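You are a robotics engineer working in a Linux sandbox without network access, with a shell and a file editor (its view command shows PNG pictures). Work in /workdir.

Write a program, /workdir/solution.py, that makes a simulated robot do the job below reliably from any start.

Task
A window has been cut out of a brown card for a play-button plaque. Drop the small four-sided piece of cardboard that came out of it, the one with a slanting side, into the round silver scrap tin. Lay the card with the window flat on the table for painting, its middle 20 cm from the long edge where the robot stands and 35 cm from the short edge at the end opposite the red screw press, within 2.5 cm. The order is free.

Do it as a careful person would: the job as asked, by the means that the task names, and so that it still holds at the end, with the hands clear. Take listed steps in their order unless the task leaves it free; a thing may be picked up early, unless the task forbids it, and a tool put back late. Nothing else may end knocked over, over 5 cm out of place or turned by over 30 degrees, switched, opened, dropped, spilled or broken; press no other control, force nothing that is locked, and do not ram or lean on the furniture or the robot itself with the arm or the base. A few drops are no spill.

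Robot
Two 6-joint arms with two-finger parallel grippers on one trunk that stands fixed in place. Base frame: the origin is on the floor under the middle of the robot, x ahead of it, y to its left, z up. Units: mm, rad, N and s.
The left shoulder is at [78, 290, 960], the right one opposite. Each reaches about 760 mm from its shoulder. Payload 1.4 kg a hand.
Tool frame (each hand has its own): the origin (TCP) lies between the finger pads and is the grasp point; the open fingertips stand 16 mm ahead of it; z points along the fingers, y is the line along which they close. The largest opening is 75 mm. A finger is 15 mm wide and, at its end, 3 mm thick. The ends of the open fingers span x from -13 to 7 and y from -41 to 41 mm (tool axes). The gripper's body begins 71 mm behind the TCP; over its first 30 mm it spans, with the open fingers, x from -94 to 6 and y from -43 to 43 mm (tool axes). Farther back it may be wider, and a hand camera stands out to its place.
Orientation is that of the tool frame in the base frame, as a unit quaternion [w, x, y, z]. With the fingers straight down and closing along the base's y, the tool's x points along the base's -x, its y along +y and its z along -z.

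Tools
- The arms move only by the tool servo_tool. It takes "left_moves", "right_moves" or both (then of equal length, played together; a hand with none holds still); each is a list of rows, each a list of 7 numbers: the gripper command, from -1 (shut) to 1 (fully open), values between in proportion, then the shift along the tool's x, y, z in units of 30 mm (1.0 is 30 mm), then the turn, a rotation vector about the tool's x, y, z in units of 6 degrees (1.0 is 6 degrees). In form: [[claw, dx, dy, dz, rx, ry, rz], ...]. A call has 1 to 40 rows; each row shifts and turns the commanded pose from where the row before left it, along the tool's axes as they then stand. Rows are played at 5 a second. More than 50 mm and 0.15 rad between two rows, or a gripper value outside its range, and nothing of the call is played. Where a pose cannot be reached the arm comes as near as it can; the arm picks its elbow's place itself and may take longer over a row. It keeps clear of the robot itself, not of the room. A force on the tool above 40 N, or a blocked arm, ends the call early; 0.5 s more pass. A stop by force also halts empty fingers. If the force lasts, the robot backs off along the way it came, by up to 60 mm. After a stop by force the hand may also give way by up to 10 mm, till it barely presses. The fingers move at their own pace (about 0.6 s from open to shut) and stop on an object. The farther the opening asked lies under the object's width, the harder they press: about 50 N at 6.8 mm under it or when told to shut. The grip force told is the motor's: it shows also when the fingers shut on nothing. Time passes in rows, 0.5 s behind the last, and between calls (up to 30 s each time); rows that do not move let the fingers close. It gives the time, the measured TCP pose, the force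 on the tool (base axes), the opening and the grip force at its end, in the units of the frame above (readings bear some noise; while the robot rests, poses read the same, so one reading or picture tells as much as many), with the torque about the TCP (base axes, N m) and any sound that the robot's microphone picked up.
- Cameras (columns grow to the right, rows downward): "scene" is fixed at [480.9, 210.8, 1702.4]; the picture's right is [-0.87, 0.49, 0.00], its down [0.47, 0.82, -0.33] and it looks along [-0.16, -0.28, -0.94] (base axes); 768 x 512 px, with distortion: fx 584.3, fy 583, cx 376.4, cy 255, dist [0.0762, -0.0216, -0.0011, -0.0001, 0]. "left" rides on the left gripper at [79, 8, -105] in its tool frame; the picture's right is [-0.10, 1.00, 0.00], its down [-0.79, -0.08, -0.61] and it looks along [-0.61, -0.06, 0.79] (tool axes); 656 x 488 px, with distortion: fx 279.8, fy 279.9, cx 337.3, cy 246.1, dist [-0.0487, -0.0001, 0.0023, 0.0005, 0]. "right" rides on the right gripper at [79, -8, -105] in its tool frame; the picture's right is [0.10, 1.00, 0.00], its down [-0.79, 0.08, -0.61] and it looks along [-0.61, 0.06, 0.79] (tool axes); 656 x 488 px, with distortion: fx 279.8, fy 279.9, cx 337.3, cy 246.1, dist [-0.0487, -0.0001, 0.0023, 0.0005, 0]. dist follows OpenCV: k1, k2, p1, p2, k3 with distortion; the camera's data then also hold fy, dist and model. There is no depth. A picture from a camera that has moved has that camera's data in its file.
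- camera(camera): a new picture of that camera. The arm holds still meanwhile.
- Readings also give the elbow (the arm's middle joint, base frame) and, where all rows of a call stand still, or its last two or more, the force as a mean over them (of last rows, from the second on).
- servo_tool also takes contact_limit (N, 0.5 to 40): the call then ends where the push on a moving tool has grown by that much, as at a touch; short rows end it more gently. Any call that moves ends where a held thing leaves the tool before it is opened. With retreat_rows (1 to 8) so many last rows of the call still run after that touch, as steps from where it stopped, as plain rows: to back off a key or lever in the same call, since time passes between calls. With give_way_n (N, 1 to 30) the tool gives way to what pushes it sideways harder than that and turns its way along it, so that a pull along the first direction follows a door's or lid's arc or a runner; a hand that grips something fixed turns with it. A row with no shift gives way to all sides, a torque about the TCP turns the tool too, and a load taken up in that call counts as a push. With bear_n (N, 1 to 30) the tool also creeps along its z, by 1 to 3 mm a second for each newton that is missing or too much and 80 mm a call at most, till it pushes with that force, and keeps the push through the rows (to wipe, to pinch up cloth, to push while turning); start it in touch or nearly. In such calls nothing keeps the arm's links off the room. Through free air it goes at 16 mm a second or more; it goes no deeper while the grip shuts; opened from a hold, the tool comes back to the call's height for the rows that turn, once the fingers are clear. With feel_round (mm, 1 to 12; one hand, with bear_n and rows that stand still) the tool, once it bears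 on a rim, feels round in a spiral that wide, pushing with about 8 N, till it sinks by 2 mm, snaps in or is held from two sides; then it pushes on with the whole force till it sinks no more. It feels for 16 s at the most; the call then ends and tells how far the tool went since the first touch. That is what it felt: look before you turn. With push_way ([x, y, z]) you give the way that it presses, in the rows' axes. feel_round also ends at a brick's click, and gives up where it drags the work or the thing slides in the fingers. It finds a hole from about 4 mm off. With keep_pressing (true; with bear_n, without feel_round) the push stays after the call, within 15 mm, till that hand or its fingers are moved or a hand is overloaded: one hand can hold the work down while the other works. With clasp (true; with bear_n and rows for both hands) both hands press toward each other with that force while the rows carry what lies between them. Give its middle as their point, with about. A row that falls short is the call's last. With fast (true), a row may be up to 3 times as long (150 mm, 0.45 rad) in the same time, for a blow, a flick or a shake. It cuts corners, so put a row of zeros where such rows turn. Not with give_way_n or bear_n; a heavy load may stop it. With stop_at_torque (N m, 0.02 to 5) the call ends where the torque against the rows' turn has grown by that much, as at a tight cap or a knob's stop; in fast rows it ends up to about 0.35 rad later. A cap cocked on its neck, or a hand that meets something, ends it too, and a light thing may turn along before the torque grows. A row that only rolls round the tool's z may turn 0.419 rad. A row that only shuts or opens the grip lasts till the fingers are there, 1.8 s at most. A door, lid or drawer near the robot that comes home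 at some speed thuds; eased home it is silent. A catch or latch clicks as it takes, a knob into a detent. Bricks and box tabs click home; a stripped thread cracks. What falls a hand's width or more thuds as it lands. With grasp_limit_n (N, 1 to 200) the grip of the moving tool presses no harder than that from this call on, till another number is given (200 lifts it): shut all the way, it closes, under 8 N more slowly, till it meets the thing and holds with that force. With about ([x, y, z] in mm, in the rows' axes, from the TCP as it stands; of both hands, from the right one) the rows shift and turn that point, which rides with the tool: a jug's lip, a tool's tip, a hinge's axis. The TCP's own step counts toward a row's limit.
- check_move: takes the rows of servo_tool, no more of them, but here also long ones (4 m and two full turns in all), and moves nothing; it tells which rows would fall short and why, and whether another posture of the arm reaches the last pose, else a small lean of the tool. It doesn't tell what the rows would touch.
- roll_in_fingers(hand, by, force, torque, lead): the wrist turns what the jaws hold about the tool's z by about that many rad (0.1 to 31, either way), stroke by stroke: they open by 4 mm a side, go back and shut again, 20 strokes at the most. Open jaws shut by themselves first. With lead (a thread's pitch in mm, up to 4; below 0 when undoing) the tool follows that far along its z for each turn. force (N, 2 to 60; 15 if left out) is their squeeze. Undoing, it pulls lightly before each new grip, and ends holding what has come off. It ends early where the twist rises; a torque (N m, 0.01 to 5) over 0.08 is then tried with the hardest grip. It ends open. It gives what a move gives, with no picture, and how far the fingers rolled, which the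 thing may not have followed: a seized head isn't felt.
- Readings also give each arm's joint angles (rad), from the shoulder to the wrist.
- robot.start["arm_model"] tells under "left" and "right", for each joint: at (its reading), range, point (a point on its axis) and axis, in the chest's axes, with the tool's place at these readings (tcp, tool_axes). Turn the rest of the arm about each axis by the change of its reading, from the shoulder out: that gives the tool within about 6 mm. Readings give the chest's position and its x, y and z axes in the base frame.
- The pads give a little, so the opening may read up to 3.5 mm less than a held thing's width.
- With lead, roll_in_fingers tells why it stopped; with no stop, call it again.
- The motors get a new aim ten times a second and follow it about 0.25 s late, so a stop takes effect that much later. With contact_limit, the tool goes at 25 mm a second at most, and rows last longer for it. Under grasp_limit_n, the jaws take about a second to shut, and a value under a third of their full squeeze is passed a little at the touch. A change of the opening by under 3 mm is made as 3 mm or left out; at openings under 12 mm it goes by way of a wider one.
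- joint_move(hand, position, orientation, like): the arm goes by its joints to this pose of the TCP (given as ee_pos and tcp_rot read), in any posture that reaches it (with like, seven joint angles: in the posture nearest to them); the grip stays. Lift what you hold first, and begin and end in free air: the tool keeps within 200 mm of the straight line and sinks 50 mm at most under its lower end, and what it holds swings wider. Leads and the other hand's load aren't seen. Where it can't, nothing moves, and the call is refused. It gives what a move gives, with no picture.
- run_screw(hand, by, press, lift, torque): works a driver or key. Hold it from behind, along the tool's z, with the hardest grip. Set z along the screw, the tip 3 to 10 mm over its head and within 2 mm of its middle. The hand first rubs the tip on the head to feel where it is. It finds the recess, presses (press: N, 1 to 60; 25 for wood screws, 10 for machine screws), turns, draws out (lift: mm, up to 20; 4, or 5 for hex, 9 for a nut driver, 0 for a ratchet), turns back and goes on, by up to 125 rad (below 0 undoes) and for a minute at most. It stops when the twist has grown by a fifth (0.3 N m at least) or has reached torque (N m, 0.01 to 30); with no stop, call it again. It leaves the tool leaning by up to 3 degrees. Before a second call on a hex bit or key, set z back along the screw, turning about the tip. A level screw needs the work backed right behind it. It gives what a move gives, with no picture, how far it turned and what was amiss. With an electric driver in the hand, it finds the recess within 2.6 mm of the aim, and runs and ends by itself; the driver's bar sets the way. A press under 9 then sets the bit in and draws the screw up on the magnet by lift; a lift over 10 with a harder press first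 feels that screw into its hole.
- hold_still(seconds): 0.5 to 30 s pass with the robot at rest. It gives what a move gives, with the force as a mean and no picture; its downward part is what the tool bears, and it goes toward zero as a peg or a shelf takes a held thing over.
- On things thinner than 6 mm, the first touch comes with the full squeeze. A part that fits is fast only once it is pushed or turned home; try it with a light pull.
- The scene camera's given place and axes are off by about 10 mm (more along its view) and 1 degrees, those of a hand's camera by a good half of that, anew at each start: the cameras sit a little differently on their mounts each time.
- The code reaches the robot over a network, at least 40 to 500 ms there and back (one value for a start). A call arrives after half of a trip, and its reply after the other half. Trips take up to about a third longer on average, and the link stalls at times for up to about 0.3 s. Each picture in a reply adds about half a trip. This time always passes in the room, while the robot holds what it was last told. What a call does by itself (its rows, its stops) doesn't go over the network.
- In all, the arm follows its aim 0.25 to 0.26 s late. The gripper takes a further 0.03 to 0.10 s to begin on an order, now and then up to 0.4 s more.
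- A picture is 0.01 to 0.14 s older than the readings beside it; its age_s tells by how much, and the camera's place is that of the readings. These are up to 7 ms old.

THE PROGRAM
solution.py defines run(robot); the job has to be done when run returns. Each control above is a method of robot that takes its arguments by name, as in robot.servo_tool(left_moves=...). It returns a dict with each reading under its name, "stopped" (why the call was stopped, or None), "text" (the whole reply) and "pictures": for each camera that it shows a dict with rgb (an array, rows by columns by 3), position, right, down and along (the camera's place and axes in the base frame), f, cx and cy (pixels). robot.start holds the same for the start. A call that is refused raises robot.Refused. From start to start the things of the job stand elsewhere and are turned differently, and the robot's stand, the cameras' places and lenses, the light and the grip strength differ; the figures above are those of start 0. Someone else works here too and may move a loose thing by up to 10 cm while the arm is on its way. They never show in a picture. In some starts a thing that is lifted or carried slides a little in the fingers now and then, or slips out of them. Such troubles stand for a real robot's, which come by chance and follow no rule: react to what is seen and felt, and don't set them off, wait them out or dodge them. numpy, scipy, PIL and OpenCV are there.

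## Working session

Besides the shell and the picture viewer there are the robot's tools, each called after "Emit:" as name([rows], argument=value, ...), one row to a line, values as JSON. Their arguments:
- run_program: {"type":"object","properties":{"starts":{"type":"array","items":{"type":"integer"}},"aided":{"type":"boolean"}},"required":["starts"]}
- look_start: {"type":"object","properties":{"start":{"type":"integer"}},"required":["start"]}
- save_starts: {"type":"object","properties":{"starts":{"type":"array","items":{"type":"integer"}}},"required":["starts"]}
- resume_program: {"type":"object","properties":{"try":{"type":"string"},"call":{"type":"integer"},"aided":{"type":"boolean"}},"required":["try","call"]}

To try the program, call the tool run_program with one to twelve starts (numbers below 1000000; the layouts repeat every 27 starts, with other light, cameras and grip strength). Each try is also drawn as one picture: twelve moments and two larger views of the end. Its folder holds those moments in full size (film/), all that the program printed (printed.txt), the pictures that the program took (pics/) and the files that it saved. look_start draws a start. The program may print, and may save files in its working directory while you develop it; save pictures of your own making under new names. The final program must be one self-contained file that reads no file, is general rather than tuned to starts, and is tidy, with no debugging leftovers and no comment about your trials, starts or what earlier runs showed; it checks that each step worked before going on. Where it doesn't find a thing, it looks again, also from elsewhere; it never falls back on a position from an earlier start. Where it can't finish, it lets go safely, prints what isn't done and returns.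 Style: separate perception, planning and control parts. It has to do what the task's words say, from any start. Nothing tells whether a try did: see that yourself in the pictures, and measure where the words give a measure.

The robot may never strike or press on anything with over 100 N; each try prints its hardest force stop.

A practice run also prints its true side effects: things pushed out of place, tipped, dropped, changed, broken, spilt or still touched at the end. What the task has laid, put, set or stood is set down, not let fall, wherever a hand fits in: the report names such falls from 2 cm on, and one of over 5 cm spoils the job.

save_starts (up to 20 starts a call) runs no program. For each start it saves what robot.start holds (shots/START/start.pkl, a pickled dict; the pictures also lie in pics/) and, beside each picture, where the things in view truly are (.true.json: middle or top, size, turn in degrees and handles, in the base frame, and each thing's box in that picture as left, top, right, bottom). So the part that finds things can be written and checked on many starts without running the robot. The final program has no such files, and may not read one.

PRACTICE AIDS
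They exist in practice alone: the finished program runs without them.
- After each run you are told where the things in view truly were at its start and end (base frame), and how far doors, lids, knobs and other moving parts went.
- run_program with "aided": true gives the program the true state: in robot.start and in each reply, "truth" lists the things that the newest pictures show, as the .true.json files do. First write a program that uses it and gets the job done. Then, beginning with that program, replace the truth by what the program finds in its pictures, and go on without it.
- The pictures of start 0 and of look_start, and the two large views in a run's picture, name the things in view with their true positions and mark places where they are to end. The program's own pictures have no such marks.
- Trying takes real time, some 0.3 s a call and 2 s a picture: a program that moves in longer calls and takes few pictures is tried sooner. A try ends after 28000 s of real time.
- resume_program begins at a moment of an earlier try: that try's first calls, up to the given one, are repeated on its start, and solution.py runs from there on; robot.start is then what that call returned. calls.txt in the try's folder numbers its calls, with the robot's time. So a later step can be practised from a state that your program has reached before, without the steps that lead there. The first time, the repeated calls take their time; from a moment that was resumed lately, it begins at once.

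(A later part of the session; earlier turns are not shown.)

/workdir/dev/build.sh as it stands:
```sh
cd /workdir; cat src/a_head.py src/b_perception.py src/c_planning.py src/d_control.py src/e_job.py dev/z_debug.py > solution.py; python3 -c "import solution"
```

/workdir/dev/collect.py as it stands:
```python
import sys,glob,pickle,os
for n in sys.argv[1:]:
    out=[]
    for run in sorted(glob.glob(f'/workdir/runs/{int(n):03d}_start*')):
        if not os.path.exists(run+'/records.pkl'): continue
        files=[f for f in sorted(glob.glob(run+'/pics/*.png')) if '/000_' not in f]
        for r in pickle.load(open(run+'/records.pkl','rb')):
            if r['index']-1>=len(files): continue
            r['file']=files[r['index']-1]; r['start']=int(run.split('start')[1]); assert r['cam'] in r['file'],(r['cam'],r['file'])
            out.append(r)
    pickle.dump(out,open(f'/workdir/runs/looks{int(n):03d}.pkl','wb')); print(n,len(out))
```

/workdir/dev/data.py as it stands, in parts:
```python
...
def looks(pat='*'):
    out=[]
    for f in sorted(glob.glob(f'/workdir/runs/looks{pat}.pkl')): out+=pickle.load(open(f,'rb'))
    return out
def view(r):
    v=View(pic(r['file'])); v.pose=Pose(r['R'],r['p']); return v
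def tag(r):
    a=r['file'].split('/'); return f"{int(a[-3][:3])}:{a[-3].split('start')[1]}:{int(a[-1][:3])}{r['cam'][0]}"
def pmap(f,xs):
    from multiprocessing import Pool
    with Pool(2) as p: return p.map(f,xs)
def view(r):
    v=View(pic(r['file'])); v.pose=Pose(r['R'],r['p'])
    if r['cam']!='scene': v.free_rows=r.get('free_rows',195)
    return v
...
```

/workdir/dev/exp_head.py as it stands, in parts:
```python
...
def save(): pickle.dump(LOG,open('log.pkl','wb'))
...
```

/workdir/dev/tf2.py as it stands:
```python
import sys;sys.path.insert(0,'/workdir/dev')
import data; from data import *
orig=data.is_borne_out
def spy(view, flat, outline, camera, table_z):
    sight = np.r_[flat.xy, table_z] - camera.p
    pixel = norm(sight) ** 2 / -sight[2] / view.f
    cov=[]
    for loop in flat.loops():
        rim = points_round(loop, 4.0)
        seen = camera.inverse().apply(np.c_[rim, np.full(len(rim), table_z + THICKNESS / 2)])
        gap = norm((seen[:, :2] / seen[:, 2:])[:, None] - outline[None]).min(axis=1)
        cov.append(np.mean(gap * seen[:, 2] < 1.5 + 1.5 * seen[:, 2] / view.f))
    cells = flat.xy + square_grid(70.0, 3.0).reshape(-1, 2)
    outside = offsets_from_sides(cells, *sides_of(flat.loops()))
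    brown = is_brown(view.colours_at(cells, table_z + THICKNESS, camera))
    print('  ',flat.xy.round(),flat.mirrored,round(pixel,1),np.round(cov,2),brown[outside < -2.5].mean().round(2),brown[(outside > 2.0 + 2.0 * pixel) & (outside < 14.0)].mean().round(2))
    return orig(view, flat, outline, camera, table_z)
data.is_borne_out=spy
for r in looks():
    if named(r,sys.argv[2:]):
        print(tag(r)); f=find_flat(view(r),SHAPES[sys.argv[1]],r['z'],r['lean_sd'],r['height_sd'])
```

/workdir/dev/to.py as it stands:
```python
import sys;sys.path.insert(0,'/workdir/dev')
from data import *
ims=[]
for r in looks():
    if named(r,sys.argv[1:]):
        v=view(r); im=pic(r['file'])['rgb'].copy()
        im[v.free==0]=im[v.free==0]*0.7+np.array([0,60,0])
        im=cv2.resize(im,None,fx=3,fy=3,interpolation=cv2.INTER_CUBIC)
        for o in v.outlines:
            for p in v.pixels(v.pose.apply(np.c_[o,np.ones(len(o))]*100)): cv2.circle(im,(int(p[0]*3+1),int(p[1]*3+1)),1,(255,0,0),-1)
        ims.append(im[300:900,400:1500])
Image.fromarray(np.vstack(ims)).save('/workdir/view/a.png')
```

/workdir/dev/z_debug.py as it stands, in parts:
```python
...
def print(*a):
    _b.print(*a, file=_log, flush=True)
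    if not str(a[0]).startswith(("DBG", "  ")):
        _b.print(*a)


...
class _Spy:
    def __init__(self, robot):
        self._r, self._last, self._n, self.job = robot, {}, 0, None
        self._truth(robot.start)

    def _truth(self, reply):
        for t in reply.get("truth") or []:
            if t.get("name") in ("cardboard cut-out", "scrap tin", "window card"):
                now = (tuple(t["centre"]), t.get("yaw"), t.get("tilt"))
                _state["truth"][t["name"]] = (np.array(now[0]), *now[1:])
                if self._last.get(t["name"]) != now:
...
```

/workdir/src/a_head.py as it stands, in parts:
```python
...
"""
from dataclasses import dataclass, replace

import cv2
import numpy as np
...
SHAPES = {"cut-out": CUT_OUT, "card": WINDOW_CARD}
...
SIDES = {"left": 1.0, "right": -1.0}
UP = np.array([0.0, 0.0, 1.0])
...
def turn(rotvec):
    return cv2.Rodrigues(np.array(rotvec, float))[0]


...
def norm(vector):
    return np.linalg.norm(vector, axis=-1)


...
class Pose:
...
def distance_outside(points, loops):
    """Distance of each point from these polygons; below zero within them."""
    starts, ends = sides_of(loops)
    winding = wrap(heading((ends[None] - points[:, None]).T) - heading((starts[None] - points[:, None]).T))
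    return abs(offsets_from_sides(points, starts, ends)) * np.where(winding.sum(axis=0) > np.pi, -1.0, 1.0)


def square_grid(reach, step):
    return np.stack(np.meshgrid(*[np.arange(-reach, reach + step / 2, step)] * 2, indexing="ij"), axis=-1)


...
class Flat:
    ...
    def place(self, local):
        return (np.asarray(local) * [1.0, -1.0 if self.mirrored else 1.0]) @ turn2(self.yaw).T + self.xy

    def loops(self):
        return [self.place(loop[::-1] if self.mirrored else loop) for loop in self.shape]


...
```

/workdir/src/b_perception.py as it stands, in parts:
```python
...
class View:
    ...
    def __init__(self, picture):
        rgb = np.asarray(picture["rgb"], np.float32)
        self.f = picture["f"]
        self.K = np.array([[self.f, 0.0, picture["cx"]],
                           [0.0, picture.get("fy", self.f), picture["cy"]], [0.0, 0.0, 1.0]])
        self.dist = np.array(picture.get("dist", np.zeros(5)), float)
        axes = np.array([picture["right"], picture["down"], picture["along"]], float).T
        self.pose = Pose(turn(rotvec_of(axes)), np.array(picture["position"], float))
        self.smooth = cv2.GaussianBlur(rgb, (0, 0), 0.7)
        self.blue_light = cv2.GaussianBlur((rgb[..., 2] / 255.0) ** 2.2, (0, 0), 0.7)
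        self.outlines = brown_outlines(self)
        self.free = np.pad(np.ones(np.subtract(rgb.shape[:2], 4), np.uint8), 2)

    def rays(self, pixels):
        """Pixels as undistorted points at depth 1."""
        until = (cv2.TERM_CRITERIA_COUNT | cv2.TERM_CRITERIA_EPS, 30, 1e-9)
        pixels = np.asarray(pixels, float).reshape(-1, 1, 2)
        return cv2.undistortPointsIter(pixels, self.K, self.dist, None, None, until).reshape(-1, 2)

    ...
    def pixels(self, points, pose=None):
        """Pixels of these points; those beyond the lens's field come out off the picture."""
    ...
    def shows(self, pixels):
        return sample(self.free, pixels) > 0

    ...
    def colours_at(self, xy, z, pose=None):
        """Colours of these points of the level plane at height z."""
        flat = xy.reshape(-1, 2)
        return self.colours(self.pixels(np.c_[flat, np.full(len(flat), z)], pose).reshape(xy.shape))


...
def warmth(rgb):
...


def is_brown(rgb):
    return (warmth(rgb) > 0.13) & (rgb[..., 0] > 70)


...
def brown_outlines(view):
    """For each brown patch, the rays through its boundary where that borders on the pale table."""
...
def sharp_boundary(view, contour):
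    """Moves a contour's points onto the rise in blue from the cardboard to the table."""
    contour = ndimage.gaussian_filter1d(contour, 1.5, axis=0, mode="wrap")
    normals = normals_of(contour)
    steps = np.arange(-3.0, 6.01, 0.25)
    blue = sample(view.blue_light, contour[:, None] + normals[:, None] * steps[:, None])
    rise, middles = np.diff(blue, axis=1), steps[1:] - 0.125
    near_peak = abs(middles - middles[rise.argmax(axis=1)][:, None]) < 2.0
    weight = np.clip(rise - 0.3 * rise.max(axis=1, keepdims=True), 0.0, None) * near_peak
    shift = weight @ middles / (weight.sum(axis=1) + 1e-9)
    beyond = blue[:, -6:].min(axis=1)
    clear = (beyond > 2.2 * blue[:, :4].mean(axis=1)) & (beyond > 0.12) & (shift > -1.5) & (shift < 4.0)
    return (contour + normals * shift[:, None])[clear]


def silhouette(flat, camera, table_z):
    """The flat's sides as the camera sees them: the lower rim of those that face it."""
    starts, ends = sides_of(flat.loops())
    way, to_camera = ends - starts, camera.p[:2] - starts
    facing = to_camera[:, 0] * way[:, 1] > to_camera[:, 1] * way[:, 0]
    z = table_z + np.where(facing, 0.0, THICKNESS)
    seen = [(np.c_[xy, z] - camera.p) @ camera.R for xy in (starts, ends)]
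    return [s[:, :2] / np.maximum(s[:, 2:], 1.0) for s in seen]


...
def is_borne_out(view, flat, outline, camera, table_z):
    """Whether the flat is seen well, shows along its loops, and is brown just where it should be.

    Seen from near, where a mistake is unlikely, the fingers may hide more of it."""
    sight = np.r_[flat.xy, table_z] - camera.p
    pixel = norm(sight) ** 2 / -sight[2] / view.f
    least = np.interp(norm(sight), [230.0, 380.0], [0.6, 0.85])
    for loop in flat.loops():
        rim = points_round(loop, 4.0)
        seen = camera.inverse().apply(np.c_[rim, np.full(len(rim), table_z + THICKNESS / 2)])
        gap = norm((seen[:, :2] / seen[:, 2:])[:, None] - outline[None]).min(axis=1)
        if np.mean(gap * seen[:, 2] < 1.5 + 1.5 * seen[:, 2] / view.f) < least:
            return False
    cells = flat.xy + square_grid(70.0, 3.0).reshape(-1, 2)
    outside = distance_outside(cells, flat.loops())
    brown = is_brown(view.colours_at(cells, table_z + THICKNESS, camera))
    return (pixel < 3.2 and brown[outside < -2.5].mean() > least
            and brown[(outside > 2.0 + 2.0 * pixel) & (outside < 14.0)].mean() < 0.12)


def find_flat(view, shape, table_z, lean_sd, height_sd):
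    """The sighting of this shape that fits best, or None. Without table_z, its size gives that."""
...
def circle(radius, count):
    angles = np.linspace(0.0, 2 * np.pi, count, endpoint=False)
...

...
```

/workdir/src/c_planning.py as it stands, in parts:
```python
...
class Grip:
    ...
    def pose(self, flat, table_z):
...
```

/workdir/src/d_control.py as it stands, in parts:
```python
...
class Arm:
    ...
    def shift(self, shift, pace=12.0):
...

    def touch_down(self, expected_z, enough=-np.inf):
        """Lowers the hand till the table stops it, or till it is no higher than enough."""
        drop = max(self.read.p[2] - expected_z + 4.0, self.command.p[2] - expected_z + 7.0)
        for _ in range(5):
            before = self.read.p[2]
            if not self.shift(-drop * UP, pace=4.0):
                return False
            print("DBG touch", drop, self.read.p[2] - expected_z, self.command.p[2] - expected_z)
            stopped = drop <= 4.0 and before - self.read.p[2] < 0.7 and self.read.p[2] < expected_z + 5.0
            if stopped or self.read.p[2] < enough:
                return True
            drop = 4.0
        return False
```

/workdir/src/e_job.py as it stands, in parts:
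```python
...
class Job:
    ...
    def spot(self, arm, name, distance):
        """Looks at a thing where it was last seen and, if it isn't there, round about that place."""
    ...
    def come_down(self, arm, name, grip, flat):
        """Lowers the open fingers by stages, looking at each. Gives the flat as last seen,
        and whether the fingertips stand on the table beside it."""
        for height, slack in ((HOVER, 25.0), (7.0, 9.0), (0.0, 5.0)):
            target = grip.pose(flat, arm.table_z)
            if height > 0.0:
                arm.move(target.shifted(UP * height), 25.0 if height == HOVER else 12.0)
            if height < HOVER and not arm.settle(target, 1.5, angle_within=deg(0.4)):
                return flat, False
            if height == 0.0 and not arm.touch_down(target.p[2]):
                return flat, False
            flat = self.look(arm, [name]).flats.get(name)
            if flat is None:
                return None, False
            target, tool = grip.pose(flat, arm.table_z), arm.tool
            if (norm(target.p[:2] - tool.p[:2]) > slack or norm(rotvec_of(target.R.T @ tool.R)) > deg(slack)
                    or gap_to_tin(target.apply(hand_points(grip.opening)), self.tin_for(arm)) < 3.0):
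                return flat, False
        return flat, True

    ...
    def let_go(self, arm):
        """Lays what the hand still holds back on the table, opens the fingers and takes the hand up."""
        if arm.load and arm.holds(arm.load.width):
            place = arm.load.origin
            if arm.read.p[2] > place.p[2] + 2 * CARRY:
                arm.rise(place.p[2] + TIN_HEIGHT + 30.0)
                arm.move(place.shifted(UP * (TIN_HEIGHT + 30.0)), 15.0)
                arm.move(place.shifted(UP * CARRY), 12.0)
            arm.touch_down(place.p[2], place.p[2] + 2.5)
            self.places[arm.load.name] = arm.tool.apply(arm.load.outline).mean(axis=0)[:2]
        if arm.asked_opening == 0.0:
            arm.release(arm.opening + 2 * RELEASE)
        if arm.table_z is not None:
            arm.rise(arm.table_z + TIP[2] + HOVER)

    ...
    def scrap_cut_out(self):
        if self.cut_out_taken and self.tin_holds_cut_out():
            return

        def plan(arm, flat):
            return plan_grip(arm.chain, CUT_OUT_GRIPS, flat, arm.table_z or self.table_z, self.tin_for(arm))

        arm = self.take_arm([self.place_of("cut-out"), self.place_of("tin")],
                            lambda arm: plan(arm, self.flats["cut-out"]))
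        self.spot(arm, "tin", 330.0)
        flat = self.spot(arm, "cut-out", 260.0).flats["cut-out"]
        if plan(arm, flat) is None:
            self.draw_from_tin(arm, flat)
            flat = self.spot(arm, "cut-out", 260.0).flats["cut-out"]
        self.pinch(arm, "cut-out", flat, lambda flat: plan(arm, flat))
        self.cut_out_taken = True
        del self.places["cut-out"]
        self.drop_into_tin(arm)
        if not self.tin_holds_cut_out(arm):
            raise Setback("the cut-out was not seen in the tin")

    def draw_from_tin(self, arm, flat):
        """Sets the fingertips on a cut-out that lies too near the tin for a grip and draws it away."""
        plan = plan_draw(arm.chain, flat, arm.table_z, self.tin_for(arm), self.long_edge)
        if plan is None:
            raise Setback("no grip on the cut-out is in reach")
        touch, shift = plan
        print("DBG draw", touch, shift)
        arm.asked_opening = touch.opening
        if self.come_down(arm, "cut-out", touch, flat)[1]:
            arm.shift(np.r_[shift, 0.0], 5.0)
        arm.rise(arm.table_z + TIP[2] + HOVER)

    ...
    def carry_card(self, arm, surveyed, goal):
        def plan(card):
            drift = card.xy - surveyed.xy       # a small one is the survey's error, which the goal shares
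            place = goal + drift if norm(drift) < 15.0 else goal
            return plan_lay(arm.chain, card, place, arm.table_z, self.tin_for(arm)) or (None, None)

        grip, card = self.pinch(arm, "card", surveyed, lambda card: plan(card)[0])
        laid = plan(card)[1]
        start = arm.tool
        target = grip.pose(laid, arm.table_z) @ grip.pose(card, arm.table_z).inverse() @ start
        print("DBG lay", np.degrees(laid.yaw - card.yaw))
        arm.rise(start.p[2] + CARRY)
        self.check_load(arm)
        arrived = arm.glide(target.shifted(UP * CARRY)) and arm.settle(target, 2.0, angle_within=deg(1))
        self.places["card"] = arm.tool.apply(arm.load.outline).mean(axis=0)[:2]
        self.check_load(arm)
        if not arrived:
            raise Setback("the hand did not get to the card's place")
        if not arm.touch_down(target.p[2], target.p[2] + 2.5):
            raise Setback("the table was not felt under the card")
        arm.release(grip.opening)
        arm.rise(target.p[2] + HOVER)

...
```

```bash
cd /workdir && python3 dev/collect.py 14; awk '/DBG Grip/{f=1} f' runs/014_start22/log.txt | cut -c1-170 | head -34; echo ....; grep -A22 "DBG draw" runs/014_start13/log.txt | cut -c1-170; echo ....; grep -B24 "not felt" runs/014_start14/log.txt | cut -c1-150
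```

```text
14 175
DBG Grip(point=(-11.0, 0.0), across=1.5707963267948966, width=49.0, opening=68.0, pitch=np.float64(0.17453292519943295), flipped=False)
   pic #6 call 11 right
DBG look right {'cut-out': ([527.2, -91.5], -0.6, False)} tin None z 758.7 [-2.2 -2.4  0.2] True 
DBG settle [-1.2 -1.9  0. ] [ 0.1  0.7 -0.3]
DBG settle [ 0.4 -0.4  0. ] [-0.3 -0.  -0.1]
   pic #7 call 14 right
DBG look right {'cut-out': ([527.2, -91.3], -0.6, False)} tin None z 758.9 [-2.2 -2.6  0.2] True 
DBG settle [ 0.5 -0.1  0. ] [-0.1 -0.1 -0.1]
DBG touch 15.038504903040007 1.277685002851399 -8.197799453136554
DBG touch 4.0 1.277685002851399 -12.197799453136554
   pic #8 call 17 right
DBG look right {} tin None z 758.9 [-2.2 -2.6  0.2] True 
Setback: the cut-out did not stay where it was seen
   pic #9 call 20 right
DBG look right {'cut-out': ([527.2, -90.2], -0.8, False)} tin [ 628.8 -207.7  800.6] z 757.7 [-2.  -2.7  0.3] True 
   pic #10 call 22 right
DBG look right {'cut-out': ([525.1, -90.3], -0.4, False)} tin None z 759.2 [-2.1 -2.6  0.3] True 
DBG Grip(point=(-11.0, 0.0), across=1.5707963267948966, width=49.0, opening=68.0, pitch=np.float64(0.17453292519943295), flipped=False)
   pic #11 call 24 right
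DBG look right {'cut-out': ([527.3, -91.3], -0.6, False)} tin None z 759.1 [-2.1 -2.4  0.2] True 
DBG settle [-0.9 -1.6  0. ] [ 0.3  0.6 -0.2]
DBG settle [0.8 0.7 0. ] [-0.1 -0.2 -0.1]
   pic #12 call 27 right
DBG look right {'cut-out': ([527.1, -91.0], -0.6, False)} tin None z 758.6 [-2.1 -2.5  0.2] True 
DBG settle [0.5 0.6 0. ] [ 0.  -0.1 -0.1]
DBG touch 16.344391166377704 1.5477502495358522 -8.845790407057848
DBG touch 4.0 1.5477502495358522 -12.845790407057848
   pic #13 call 30 right
DBG look right {} tin None z 758.6 [-2.1 -2.5  0.2] True 
Setback: the cut-out did not stay where it was seen
   pic #14 call 34 right
DBG look right {'cut-out': ([527.5, -90.0], -0.8, False)} tin [ 629.4 -207.5  800.5] z 757.9 [-2.2 -2.7  0.3] True 
   pic #15 call 36 right
DBG look right {'cut-out': ([525.6, -90.3], -0.4, False)} tin None z 759.0 [-2.2 -2.6  0.3] True 
....
....
DBG touch 15.920625126190771 0.7206251261907255 -8.69962506678712
DBG touch 4.0 0.6206251261907028 -12.69962506678712
   pic #17 call 43 left
DBG look left {'card': ([553.8, 218.9], 0.3, False)} tin None z 751.3 [-4.  -1.1 -0.9] True 
   TRUE window card (551.0, 221.0, 761.0) -89.0 0 
DBG closed 10.8
DBG lay 0.0
   TRUE window card (546.0, 221.0, 769.0) -89.0 1 in tool [  3. -29.   6.] tool tilt 1 opening 10.8
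   TRUE window card (565.0, 188.0, 773.0) -90.0 1 in tool [  4. -28.   6.] tool tilt 1 opening 10.8
   TRUE window card (578.0, 153.0, 769.0) -89.0 2 in tool [  5. -28.   9.] tool tilt 1 opening 10.8
   TRUE window card (591.0, 118.0, 769.0) -89.0 2 in tool [  5. -29.   8.] tool tilt 1 opening 10.8
   TRUE window card (605.0, 83.0, 768.0) -89.0 2 in tool [  6. -30.   8.] tool tilt 0 opening 10.8
   TRUE window card (625.0, 47.0, 766.0) -89.0 2 in tool [  6. -31.  14.] tool tilt 0 opening 10.8
DBG settle [-0.9  0.5  0. ] [-0.  -0.   0.3]
   TRUE window card (629.0, 46.0, 761.0) -89.0 0 in tool [  5. -32.  13.] tool tilt 1 opening 10.8
DBG touch 16.600000000000136 6.400000000000091 -10.200000000000387
   TRUE window card (630.0, 45.0, 761.0) -89.0 0 in tool [  5. -31.  13.] tool tilt 1 opening 10.8
DBG touch 4.0 5.900000000000091 -14.200000000000387
   TRUE window card (631.0, 44.0, 761.0) -89.0 0 in tool [  5. -32.  13.] tool tilt 2 opening 10.8
DBG touch 4.0 5.600000000000136 -18.200000000000387
   TRUE window card (635.0, 43.0, 762.0) -89.0 0 in tool [  4. -31.  12.] tool tilt 2 opening 10.8
DBG touch 4.0 5.200000000000159 -22.200000000000387
   TRUE window card (636.0, 43.0, 762.0) -89.0 0 in tool [  4. -32.  12.] tool tilt 3 opening 10.8
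DBG touch 4.0 5.600000000000136 -26.200000000000387
Setback: the table was not felt under the card
```

```bash
cd /workdir && python3 dev/tf2.py cut-out '14:22:#8' '14:22:#13' 2>/dev/null | grep -v nan; python3 dev/to.py '14:22:#8'; grep -n "TRUE cardb\|Grip\|closed" runs/014_start13/log.txt | cut -c1-150 | head -12
```

```text
14:22:20r
14:22:36r
1:   TRUE cardboard cut-out (424.0, -40.0, 761.0) -90.0 0 
13:DBG Grip(point=(-11.0, 0.0), across=1.5707963267948966, width=49.0, opening=68.0, pitch=np.float64(0.0), flipped=False)
26:   TRUE cardboard cut-out (424.0, -39.0, 761.0) -90.0 0 
27:DBG closed 47.8
28:   TRUE cardboard cut-out (422.0, -41.0, 823.0) -90.0 1 in tool [-13.  -7.  17.] tool tilt 1 opening 47.8
30:   TRUE cardboard cut-out (496.0, -154.0, 855.0) -71.0 54 in tool [-1. -3. 25.] tool tilt 54 opening 47.8
34:   TRUE cardboard cut-out (492.0, -162.0, 851.0) -71.0 56 in tool [-1. -2. 25.] tool tilt 56 opening 47.8
39:   TRUE cardboard cut-out (491.0, -163.0, 827.0) -71.0 55 in tool [-1. -2. 26.] tool tilt 56 opening 47.8
41:   TRUE cardboard cut-out (490.0, -165.0, 824.0) -71.0 55 in tool [-1. -4. 25.] tool tilt 55 opening 47.8
46:   TRUE cardboard cut-out (497.0, -161.0, 780.0) -67.0 28 in tool [29. -2. 57.] tool tilt 55 opening 56.7
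53:DBG Grip(point=(-4.0, 29.3), across=1.5707963267948966, width=12.5, opening=36.0, pitch=np.float64(0.0), flipped=False)
62:DBG Grip(point=(-4.0, 29.3), across=1.5707963267948966, width=12.5, opening=36.0, pitch=np.float64(0.0), flipped=False)
```

View /workdir/view/a.png

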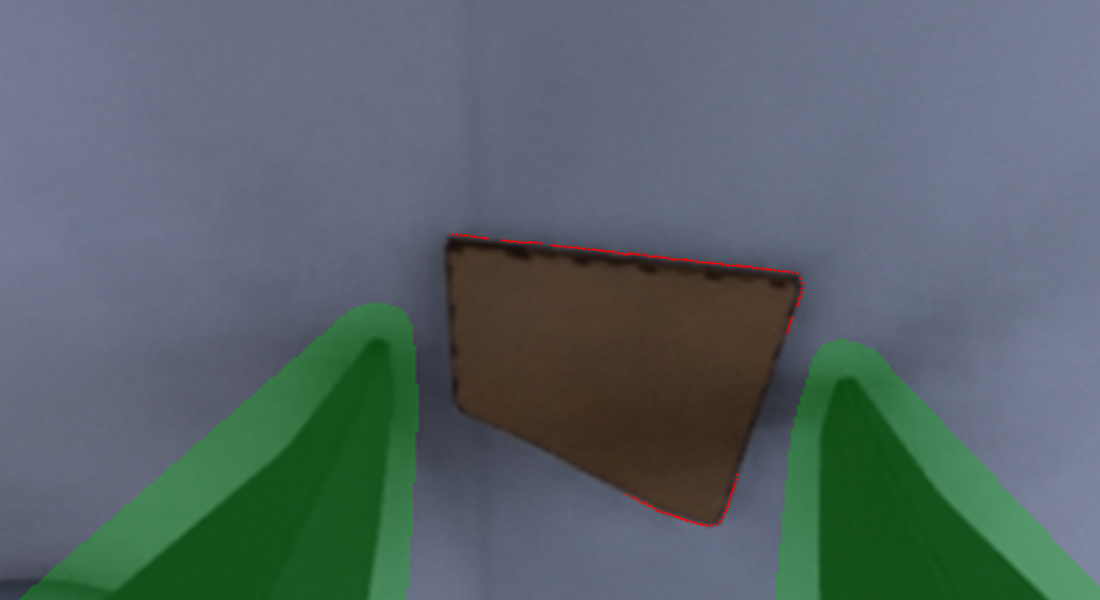

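```bash
cd /workdir && python3 - <<'EOF'
p='src/b_perception.py'; s=open(p).read()
s=s.replace("        self.outlines = brown_outlines(self)\n","")
s=s.replace('''    def rays(self, pixels):''','''    @cached_property
    def outlines(self):
        return brown_outlines(self)

    def rays(self, pixels):''')
s=s.replace("(rgb[..., 0] > 70)","(rgb[..., 0] > 35)")
old=s[s.index("    beyond = blue[:, -6:]"):s.index("def silhouette")]
new='''    boundary, beyond = contour + normals * shift[:, None], blue[:, -6:].min(axis=1)
    clear = (beyond > 2.2 * blue[:, :4].mean(axis=1)) & (beyond > 0.03) & (shift > -1.5) & (shift < 4.0)
    return boundary[clear & view.shows(boundary)]


'''
s=s.replace(old,new)
s=s.replace("[230.0, 380.0], [0.6, 0.85]","[230.0, 380.0], [0.55, 0.85]")
open(p,'w').write(s)
p='src/a_head.py'; s=open(p).read()
s=s.replace("from dataclasses import dataclass, replace\n","from dataclasses import dataclass, replace\nfrom functools import cached_property\n")
open(p,'w').write(s)
EOF
cat > dev/tf.py <<'EOF'
import os; os.environ['OMP_NUM_THREADS']='1'
import sys;sys.path.insert(0,'/workdir/dev')
from data import *
cv2.setNumThreads(1)
N={'cut-out':'cardboard cut-out','card':'window card'}
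def one(r):
    v=view(r);res=[]
    for n,sh in SHAPES.items():
        t=r['truth'].get(N[n])
        if t is None: continue
        flat=t[0][2]<763 and t[2]<3
        sight=t[0]-v.pose.p; pix=norm(sight)**2/-sight[2]/v.f
        inview=flat and v.shows(v.pixels(t[0]+np.c_[circle(35 if n=='cut-out' else 60,16),np.zeros(16)])).mean()>(0.55 if norm(sight)<200 else 0.99)
        f=find_flat(v,sh,r['z'],max(r['lean_sd'],float(os.environ.get('L',0))),max(r['height_sd'],float(os.environ.get('H',0))))
        if f is None: res.append((tag(r),n,'miss' if inview else 'none',round(pix,1)))
        else:
            ok=flat and norm(f.flat.xy-t[0][:2])<45 and not f.flat.mirrored
            cam=Pose(turn(f.lean)@v.pose.R,v.pose.p); cells=f.flat.xy+square_grid(70.,2.).reshape(-1,2); o=distance_outside(cells,f.flat.loops())
            sh_=v.shows(v.pixels(np.c_[cells,np.full(len(cells),f.table_z)],cam))
            c=v.colours_at(cells,f.table_z+2.6,cam); a=c[(o<-3)&sh_]; b=c[(o>5)&(o<14)&sh_]
            st=[np.percentile(a[:,0],10),np.percentile(warmth(a),10),np.percentile(b[:,2],10),np.percentile(warmth(b),80)]
            res.append((tag(r),n,'ok' if ok else 'FALSE',round(pix,1),round(f.misfit,2),(f.flat.xy-t[0][:2]).round(),round(f.table_z),np.degrees(f.lean[:2]).round(1),np.array(st)))
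    return res
R=sum(pmap(one,looks(sys.argv[1] if len(sys.argv)>1 else '*')),[])
from collections import Counter
print(Counter((r[1],r[2]) for r in R))
print('miss',*[f"{r[0]}/{r[1][:3]}/{r[3]}" for r in R if r[2]=='miss' and r[3]<2.6])
for r in R:
    if r[2]=='FALSE' or (r[2]=='ok' and r[4]>0.42): print(*r)
S=np.array([r[-1] for r in R if r[2]=='ok']); print('R in, warmth in, B out, warmth out'); print(np.percentile(S,[0,1,10,50,90,99,100],axis=0))
EOF
time python3 dev/tf.py
```

```text
Counter({('cut-out', 'none'): 748, ('card', 'none'): 746, ('cut-out', 'ok'): 457, ('card', 'ok'): 405, ('card', 'miss'): 73, ('cut-out', 'miss'): 19})
miss 0:6:0s/cut/1.6 0:10:0r/cut/1.7 0:23:0s/car/1.9 0:31:0s/car/1.9 0:33:0r/cut/1.6 0:36:0s/car/2.5 12:14:41l/car/2.5 13:14:43l/car/2.5 14:14:40l/car/2.5
R in, warmth in, B out, warmth out
[[ 49.11  -0.08  87.03  -0.15]
 [ 57.51  -0.06  95.3   -0.13]
 [ 90.54   0.2  132.31  -0.11]
 [121.97   0.23 177.05  -0.08]
 [154.74   0.26 222.78  -0.06]
 [180.55   0.28 253.13  -0.02]
 [192.43   0.29 254.06  -0.  ]]
real	3m5.290s
user	5m44.234s
sys	0m4.479s
```

```bash
cd /workdir && python3 - <<'EOF'
p='src/d_control.py'; s=open(p).read()
old=s[s.index('    def touch_down'):]
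new='''    def touch_down(self, expected_z, within):
        """Lowers the hand till something stops it. False unless that is about at the expected height."""
        drop = max(self.read.p[2] - expected_z + 4.0, self.command.p[2] - expected_z + 7.0)
        for _ in range(6):
            before = self.read.p[2]
            if not self.shift(-drop * UP, pace=4.0):
                return False
            print("DBG touch", round(drop, 1), round(self.read.p[2] - expected_z, 1), round(self.command.p[2] - expected_z, 1))
            if drop <= 4.0 and before - self.read.p[2] < 0.7 and self.read.p[2] < expected_z + within:
                return True
            drop = 4.0
        return False


'''
s=s.replace(old,new); open(p,'w').write(s)
p='src/e_job.py'; s=open(p).read()
s=s.replace("arm.touch_down(target.p[2]):","arm.touch_down(target.p[2], 5.0):")
s=s.replace("arm.touch_down(place.p[2], place.p[2] + 2.5)","arm.touch_down(place.p[2], 12.0)")
s=s.replace("arm.touch_down(target.p[2], target.p[2] + 2.5)","arm.touch_down(target.p[2], 12.0)")
open(p,'w').write(s)
p='dev/z_debug.py'; s=open(p).read()
s=s.replace('''        self._truth(robot.start)

''','''        self._truth(robot.start)
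        self.start = dict(robot.start)
        if not all(side in self.start.get("pictures", {}) for side in SIDES):
            print("resumed with", list(self.start))
            self.start["pictures"] = {side: robot.camera(camera=side)["pictures"][side] for side in SIDES}

''')
open(p,'w').write(s)
EOF
sh dev/build.sh; rm -f log.txt; grep -n "pic\|Setback\|TRUE cardb" runs/013_start13/log.txt | head -16 | cut -c1-120
```

```text
1:   TRUE cardboard cut-out (424.0, -40.0, 761.0) -90.0 0 
4:   pic 2 left
5:   pic 4 right
7:   pic 5 scene
9:   pic 7 right
11:   pic 9 right
14:   pic 11 right
15:   TRUE cardboard cut-out (443.0, -57.0, 761.0) -92.0 0 
17:   TRUE cardboard cut-out (483.0, -94.0, 761.0) -97.0 0 
20:   pic 14 right
22:Setback: the cut-out did not stay where it was seen
23:   pic 17 right
25:   pic 19 right
27:Setback: no grip on the cut-out is in reach
28:   pic 21 right
30:   pic 23 right
```

Emit:
resume_program(try="013_start13", call=19, aided=true)

```text
start 13: the program ran to its end; ended at 157 s after 97 calls; force stops 0; side effects: none; picture: runs/015_start13/film.png
truly, at the start (base frame, mm): cardboard cut-out middle [424.0, -40.0, 761.0], turned -90.0 degrees; scrap tin middle [494.0, -162.0, 781.0], turned 36.0 degrees; window card middle [450.0, 270.0, 761.0], turned -90.0 degrees; front strip top [450.0, -350.0, 760.0], turned -90.0 degrees; cardboard offcut middle [482.0, -149.0, 765.0], turned 44.0 degrees; cardboard offcut middle [494.0, -162.0, 765.0], turned 38.0 degrees; cardboard offcut middle [505.0, -176.0, 765.0], turned 32.0 degrees
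truly, at the end (base frame, mm): cardboard cut-out middle [500.0, -163.0, 782.0], turned -69.0 degrees; scrap tin middle [494.0, -162.0, 781.0], turned 36.0 degrees; window card middle [515.0, 103.0, 761.0], turned -89.0 degrees; front strip top [450.0, -350.0, 760.0], turned -90.0 degrees; press-out ring middle [638.0, -540.0, 775.0], turned -90.0 degrees; sponge middle [650.0, 375.0, 776.0]; cardboard offcut middle [505.0, -176.0, 765.0], turned 32.0 degrees; cardboard offcut middle [480.0, -149.0, 765.0], turned 42.0 degrees
truly, parts that move: board clip turns from 0 (shut) to 28 (open) degrees: -0 at the start, -0 to -0 on the way, -0 at the end
resumed with ['stopped', 'text', 'clock', 'left_ee_pos', 'left_tcp_rot', 'left_wrist_force', 'left_ft_torque', 'left_opening', 'left_gripper_force', 'left_joint angles', 'left_elbow', 'right_ee_pos', 'right_tcp_rot', 'right_wrist_force', 'right_ft_torque', 'right_opening', 'right_gripper_force', 'right_joint angles', 'right_elbow', 'chest position', 'chest axes', 'taken', 'truth', 'pictures', 'arm_model']
Setback: no grip on the cut-out is in reach
Done: the cut-out is in the tin and the card lies at its place.
```

```bash
cd /workdir && cut -c1-190 runs/015_start13/log.txt | sed -n 4,75p
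```

```text
resumed with ['stopped', 'text', 'clock', 'left_ee_pos', 'left_tcp_rot', 'left_wrist_force', 'left_ft_torque', 'left_opening', 'left_gripper_force', 'left_joint angles', 'left_elbow', 'right
   pic #1 call 2 left
   pic #2 call 4 right
DBG press [(np.float64(0.00429771972180889), -1.0), (0.0, 0.0), (0.0, 0.0)]
   pic #3 call 5 scene
DBG scene {'card': [437.0, 270.0], 'cut-out': [470.0, -92.0], 'tin': [480.0, -160.0]} ['card', 'cut-out'] True 764.1673724124148 Edge(inward=array([ 0.99999834, -0.00182358]), offset=np.floa
   pic #4 call 7 right
DBG look right {'cut-out': ([484.8, -86.4], -8.4, False)} tin [ 493.7 -155.3  804.2] z 762.3 [ 2.9  1.1 -0.1] True 
   pic #5 call 9 right
DBG look right {'cut-out': ([484.4, -85.6], -8.6, False)} tin [ 493.1 -154.1  803.9] z 761.5 [ 3.   1.2 -0.1] True 
DBG draw Grip(point=(-7.0, 3.0), across=np.float64(0.7853981633974483), width=0.0, opening=14.0, pitch=np.float64(0.0), flipped=True) [-5.01797174 39.6840013 ]
   pic #6 call 11 right
DBG look right {'cut-out': ([480.1, -86.0], -9.7, False)} tin [ 488.4 -155.3  803.5] z 760.6 [3.  1.4 1.4] True 
DBG settle [-6.1 -1.3  0. ] [-0.5 -0.4 -0.4]
DBG settle [2.2 1.5 0. ] [ 0.7 -0.  -0.3]
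DBG settle [1.1 0.8 0. ] [ 0.4 -0.1 -0.2]
DBG settle [-0.9 -1.2  0. ] [-0.2  0.1  0.3]
   pic #7 call 16 right
DBG look right {'cut-out': ([479.7, -87.3], -9.6, False)} tin None z 759.6 [2.7 1.5 1.4] True 
DBG settle [-2.3 -1.8  0. ] [-0.6 -0.2  0.3]
DBG settle [-0.8 -2.   0. ] [-0.5  0.2  0.3]
DBG settle [2.7 1.5 0. ] [0.5 0.  0.2]
DBG settle [1.7 0.1 0. ] [ 0.3  0.1 -0.1]
DBG settle [-0.7 -2.   0. ] [-0.5  0.   0. ]
DBG settle [0.  0.5 0. ] [ 0.   0.2 -0.1]
DBG touch 15.0 3.3 -7.0
DBG touch 4.0 2.7 -11.0
   pic #8 call 24 right
DBG look right {'cut-out': ([480.2, -89.3], -9.8, False)} tin None z 758.0 [2.7 1.7 1.4] True 
   TRUE cardboard cut-out (486.0, -75.0, 761.0) -98.0 0 
   TRUE cardboard cut-out (486.0, -74.0, 761.0) -98.0 0 
   pic #9 call 28 right
DBG look right {'cut-out': ([487.8, -69.5], -11.1, False)} tin [ 490.3 -158.   804.9] z 761.8 [2.9 1.6 1.4] True 
Setback: no grip on the cut-out is in reach
   pic #10 call 30 right
DBG look right {'cut-out': ([491.1, -71.8], -11.0, False)} tin [ 494.4 -160.6  804.2] z 762.2 [3.4 1.5 1.4] True 
   pic #11 call 32 right
DBG look right {'cut-out': ([484.8, -67.0], -10.8, False)} tin [ 487.9 -155.5  804.6] z 761.3 [3.3 1.6 1.4] True 
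DBG draw Grip(point=(-7.0, 3.0), across=np.float64(1.5707963267948966), width=0.0, opening=14.0, pitch=np.float64(0.0), flipped=False) [-1.36709681 39.97663125]
   pic #12 call 34 right
DBG look right {'cut-out': ([487.2, -69.1], -11.3, False)} tin [ 489.4 -156.8  805.2] z 760.8 [3.3 1.8 1.4] True 
DBG settle [-5.3 -2.4  0. ] [-0.   0.9  0.5]
DBG settle [0.8 0.7 0. ] [-0.3 -0.3 -0.2]
   pic #13 call 37 right
DBG look right {'cut-out': ([486.5, -69.2], -11.0, False)} tin [ 488.4 -156.2  805.8] z 761.2 [3.4 1.8 1.4] True 
DBG settle [0.7 0.3 0. ] [-0.4 -0.7 -0.4]
DBG settle [0.4 0.8 0. ] [ 0.  -0.1 -0.3]
DBG touch 13.7 3.0 -7.0
DBG touch 4.0 2.8 -11.0
   pic #14 call 41 right
DBG look right {'cut-out': ([486.7, -68.9], -11.0, False)} tin [ 488.6 -156.   804.6] z 759.9 [3.5 1.8 1.4] True 
   TRUE cardboard cut-out (487.0, -50.0, 761.0) -98.0 0 
   TRUE cardboard cut-out (487.0, -49.0, 761.0) -98.0 0 
   pic #15 call 45 right
DBG look right {'cut-out': ([488.6, -45.4], -11.4, False)} tin [ 488.5 -158.8  805.3] z 761.6 [3.6 1.9 1.4] True 
DBG Grip(point=(-11.0, 0.0), across=1.5707963267948966, width=49.0, opening=68.0, pitch=np.float64(0.0), flipped=False)
   pic #16 call 47 right
DBG look right {'cut-out': ([492.3, -44.7], -11.6, False)} tin [ 491.6 -157.4  805.4] z 761.1 [3.5 2.2 1.3] True 
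DBG settle [-4.4 -3.5  0. ] [-0.1  1.2  0.5]
DBG settle [-0.   0.3  0. ] [-0.1 -0.4 -0.2]
   pic #17 call 50 right
DBG look right {'cut-out': ([490.5, -44.2], -11.4, False)} tin None z 761.5 [3.6 2.2 1.3] True 
DBG settle [-1.6  0.5  0. ] [-0.2 -0.6 -0.4]
DBG settle [1.1 1.5 0. ] [-0.3 -0.6 -0.4]
DBG settle [1.6 1.4 0. ] [-0.2 -0.5  0. ]
DBG settle [1.1 1.3 0. ] [-0.1 -0.4 -0.1]
DBG settle [1.5 0.2 0. ] [-0.2 -0.3  0.2]
DBG touch 13.6 0.5 -7.0
DBG touch 4.0 0.1 -11.0
   pic #18 call 57 right
DBG look right {'cut-out': ([488.4, -42.7], -11.1, False)} tin None z 760.4 [3.7 2.  1.3] True 
   TRUE cardboard cut-out (487.0, -51.0, 761.0) -97.0 0 
```

```bash
cd /workdir && python3 - <<'EOF'
p='src/e_job.py'; s=open(p).read()
s=s.replace('''        if plan(arm, flat) is None:
            self.draw_from_tin(arm, flat)
            flat = self.spot(arm, "cut-out", 260.0).flats["cut-out"]
''','''        for _ in range(3):
            if plan(arm, flat):
                break
            self.draw_from_tin(arm, flat)
            flat = self.spot(arm, "cut-out", 260.0).flats["cut-out"]
''')
s=s.replace("arm.shift(np.r_[shift, 0.0], 5.0)","arm.shift(1.4 * np.r_[shift, 0.0], 5.0)      # the soft arm falls short")
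open(p,'w').write(s)
EOF
sh dev/build.sh; rm -f log.txt; G=1 C=4 N=9 python3 dev/td.py '01[34]' | cut -c1-80; python3 -c "
from PIL import Image
im=Image.open('/workdir/view/a.png'); im.resize((im.width*3//4,im.height*3//4)).save('/workdir/view/a.png')"; grep -h "follow" runs/01[34]_*/log.txt | awk '{printf "%s | ", substr($0,12)} NR%3==0{print ""}'
```

```text
13:10:30r 17 DBG follow [ 0.2 -1.6 -0.1] 1.0 0.81
13:11:30r 19 DBG follow [-0.5 -0.5 -0.8] 1.0 0.97
13:14:31r 16 DBG follow [-0.1 -0.2 -1.4] 0.84 0.84
13:16:43r 27 DBG follow [-0.5  0.4 -1.2] 1.0 0.84
13:17:37r 25 DBG follow [-0.3 -0.2 -1. ] 1.0 0.82
13:18:30r 18 DBG follow [-0.3 -0.4 -0.8] 1.0 0.81
13:19:30r 26 DBG follow [-0.6  0.5 -0.7] 1.0 0.89
14:13:29r 23 DBG follow [-0.7 -1.  -0.3] 1.0 0.89
14:14:28r 16 DBG follow [-0.6 -0.5 -1.2] 1.0 0.92
14:18:44r 27 DBG follow [-2.2  0.1  0.8] 1.0 0.81
14:18:60r 20 DBG follow [-0.7  1.   0. ] 1.0 0.83
14:20:37r 25 DBG follow [-1.8  1.1 -0.8] 1.0 0.97
14:21:31r 21 DBG follow [-1.   1.5 -1.3] 1.0 0.82
14:22:145r 21 DBG follow [-0.8  2.3 -1.7] 1.0 0.87
14:23:31r 24 DBG follow [-0.4 -0.8  0. ] 1.0 0.87
14:25:30r 23 DBG follow [-0.8 -1.7 -0.7] 1.0 0.87
[ -7.2 -13.4  22.3] 1.0 0.89 | [ 0.2 -1.6 -0.1] 1.0 0.81 | [ 2.5  1.4 -1.8] 0.4 0.32 | 
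[-1.9 -5.2 11.3] 1.0 0.96 | [-0.5 -0.5 -0.8] 1.0 0.97 | [-0.3  0.  -0.7] 0.5 0.42 | 
[ 1.1  0.8 -0.6] 1.0 0.93 | [-0.1 -0.2 -1.4] 0.84 0.84 | [-2.9 -0.6  0.2] 0.49 0.4 | 
[ 3.4  0.7 -2. ] 1.0 0.86 | [-0.5  0.4 -1.2] 1.0 0.84 | [-0.8  0.4 -1.1] 0.59 0.54 | 
[-2.9 -9.3  9.2] 1.0 0.83 | [-0.3 -0.2 -1. ] 1.0 0.82 | [-0.7  0.4 -0.6] 0.38 0.29 | 
[ -2.9 -15.2  11.8] 1.0 0.94 | [-0.3 -0.4 -0.8] 1.0 0.81 | [-5.6 -3.9 -0.6] 0.63 0.46 | 
[ 1.  -8.3  0.2] 1.0 0.89 | [-0.6  0.5 -0.7] 1.0 0.89 | [-1.   1.2 -0.9] 0.37 0.31 | 
[-6.5 -7.9 15.2] 1.0 0.86 | [-0.7 -1.  -0.3] 1.0 0.89 | [-1.2  0.6 -0.5] 0.39 0.29 | 
[ 1.7  0.1 -1.3] 1.0 0.96 | [-0.6 -0.5 -1.2] 1.0 0.92 | [ 0.1  0.7 -0.8] 0.54 0.4 | 
[-10.7 -10.1  11.9] 1.0 0.87 | [-2.2  0.1  0.8] 1.0 0.81 | [-4.6 -0.6  1.2] 0.67 0.37 | 
[-7.9 -7.9 11.8] 1.0 0.89 | [-0.7  1.   0. ] 1.0 0.83 | [ 0.8  0.8 -2.1] 0.74 0.52 | 
[  3.6   5.7 -12.2] 1.0 0.91 | [-1.8  1.1 -0.8] 1.0 0.97 | [-5.  -4.8 -0.4] 0.59 0.47 | 
[0.6 2.7 1.1] 1.0 0.81 | [-1.   1.5 -1.3] 1.0 0.82 | [-0.3  0.9 -0.5] 0.52 0.44 | 
[ 0.3  3.8 -2.1] 1.0 0.92 | [-0.8  2.3 -1.7] 1.0 0.87 | [-1.7 -0.5 -0.3] 0.56 0.46 | 
[ 4.  -5.   2.8] 1.0 0.89 | [-0.4 -0.8  0. ] 1.0 0.87 | [-0.   0.3 -0.6] 0.81 0.7 | 
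[-3.8 -5.   5.6] 1.0 0.94 | [-0.8 -1.7 -0.7] 1.0 0.87 | [-0.4 -0.1 -0.2] 0.64 0.42 | 
```

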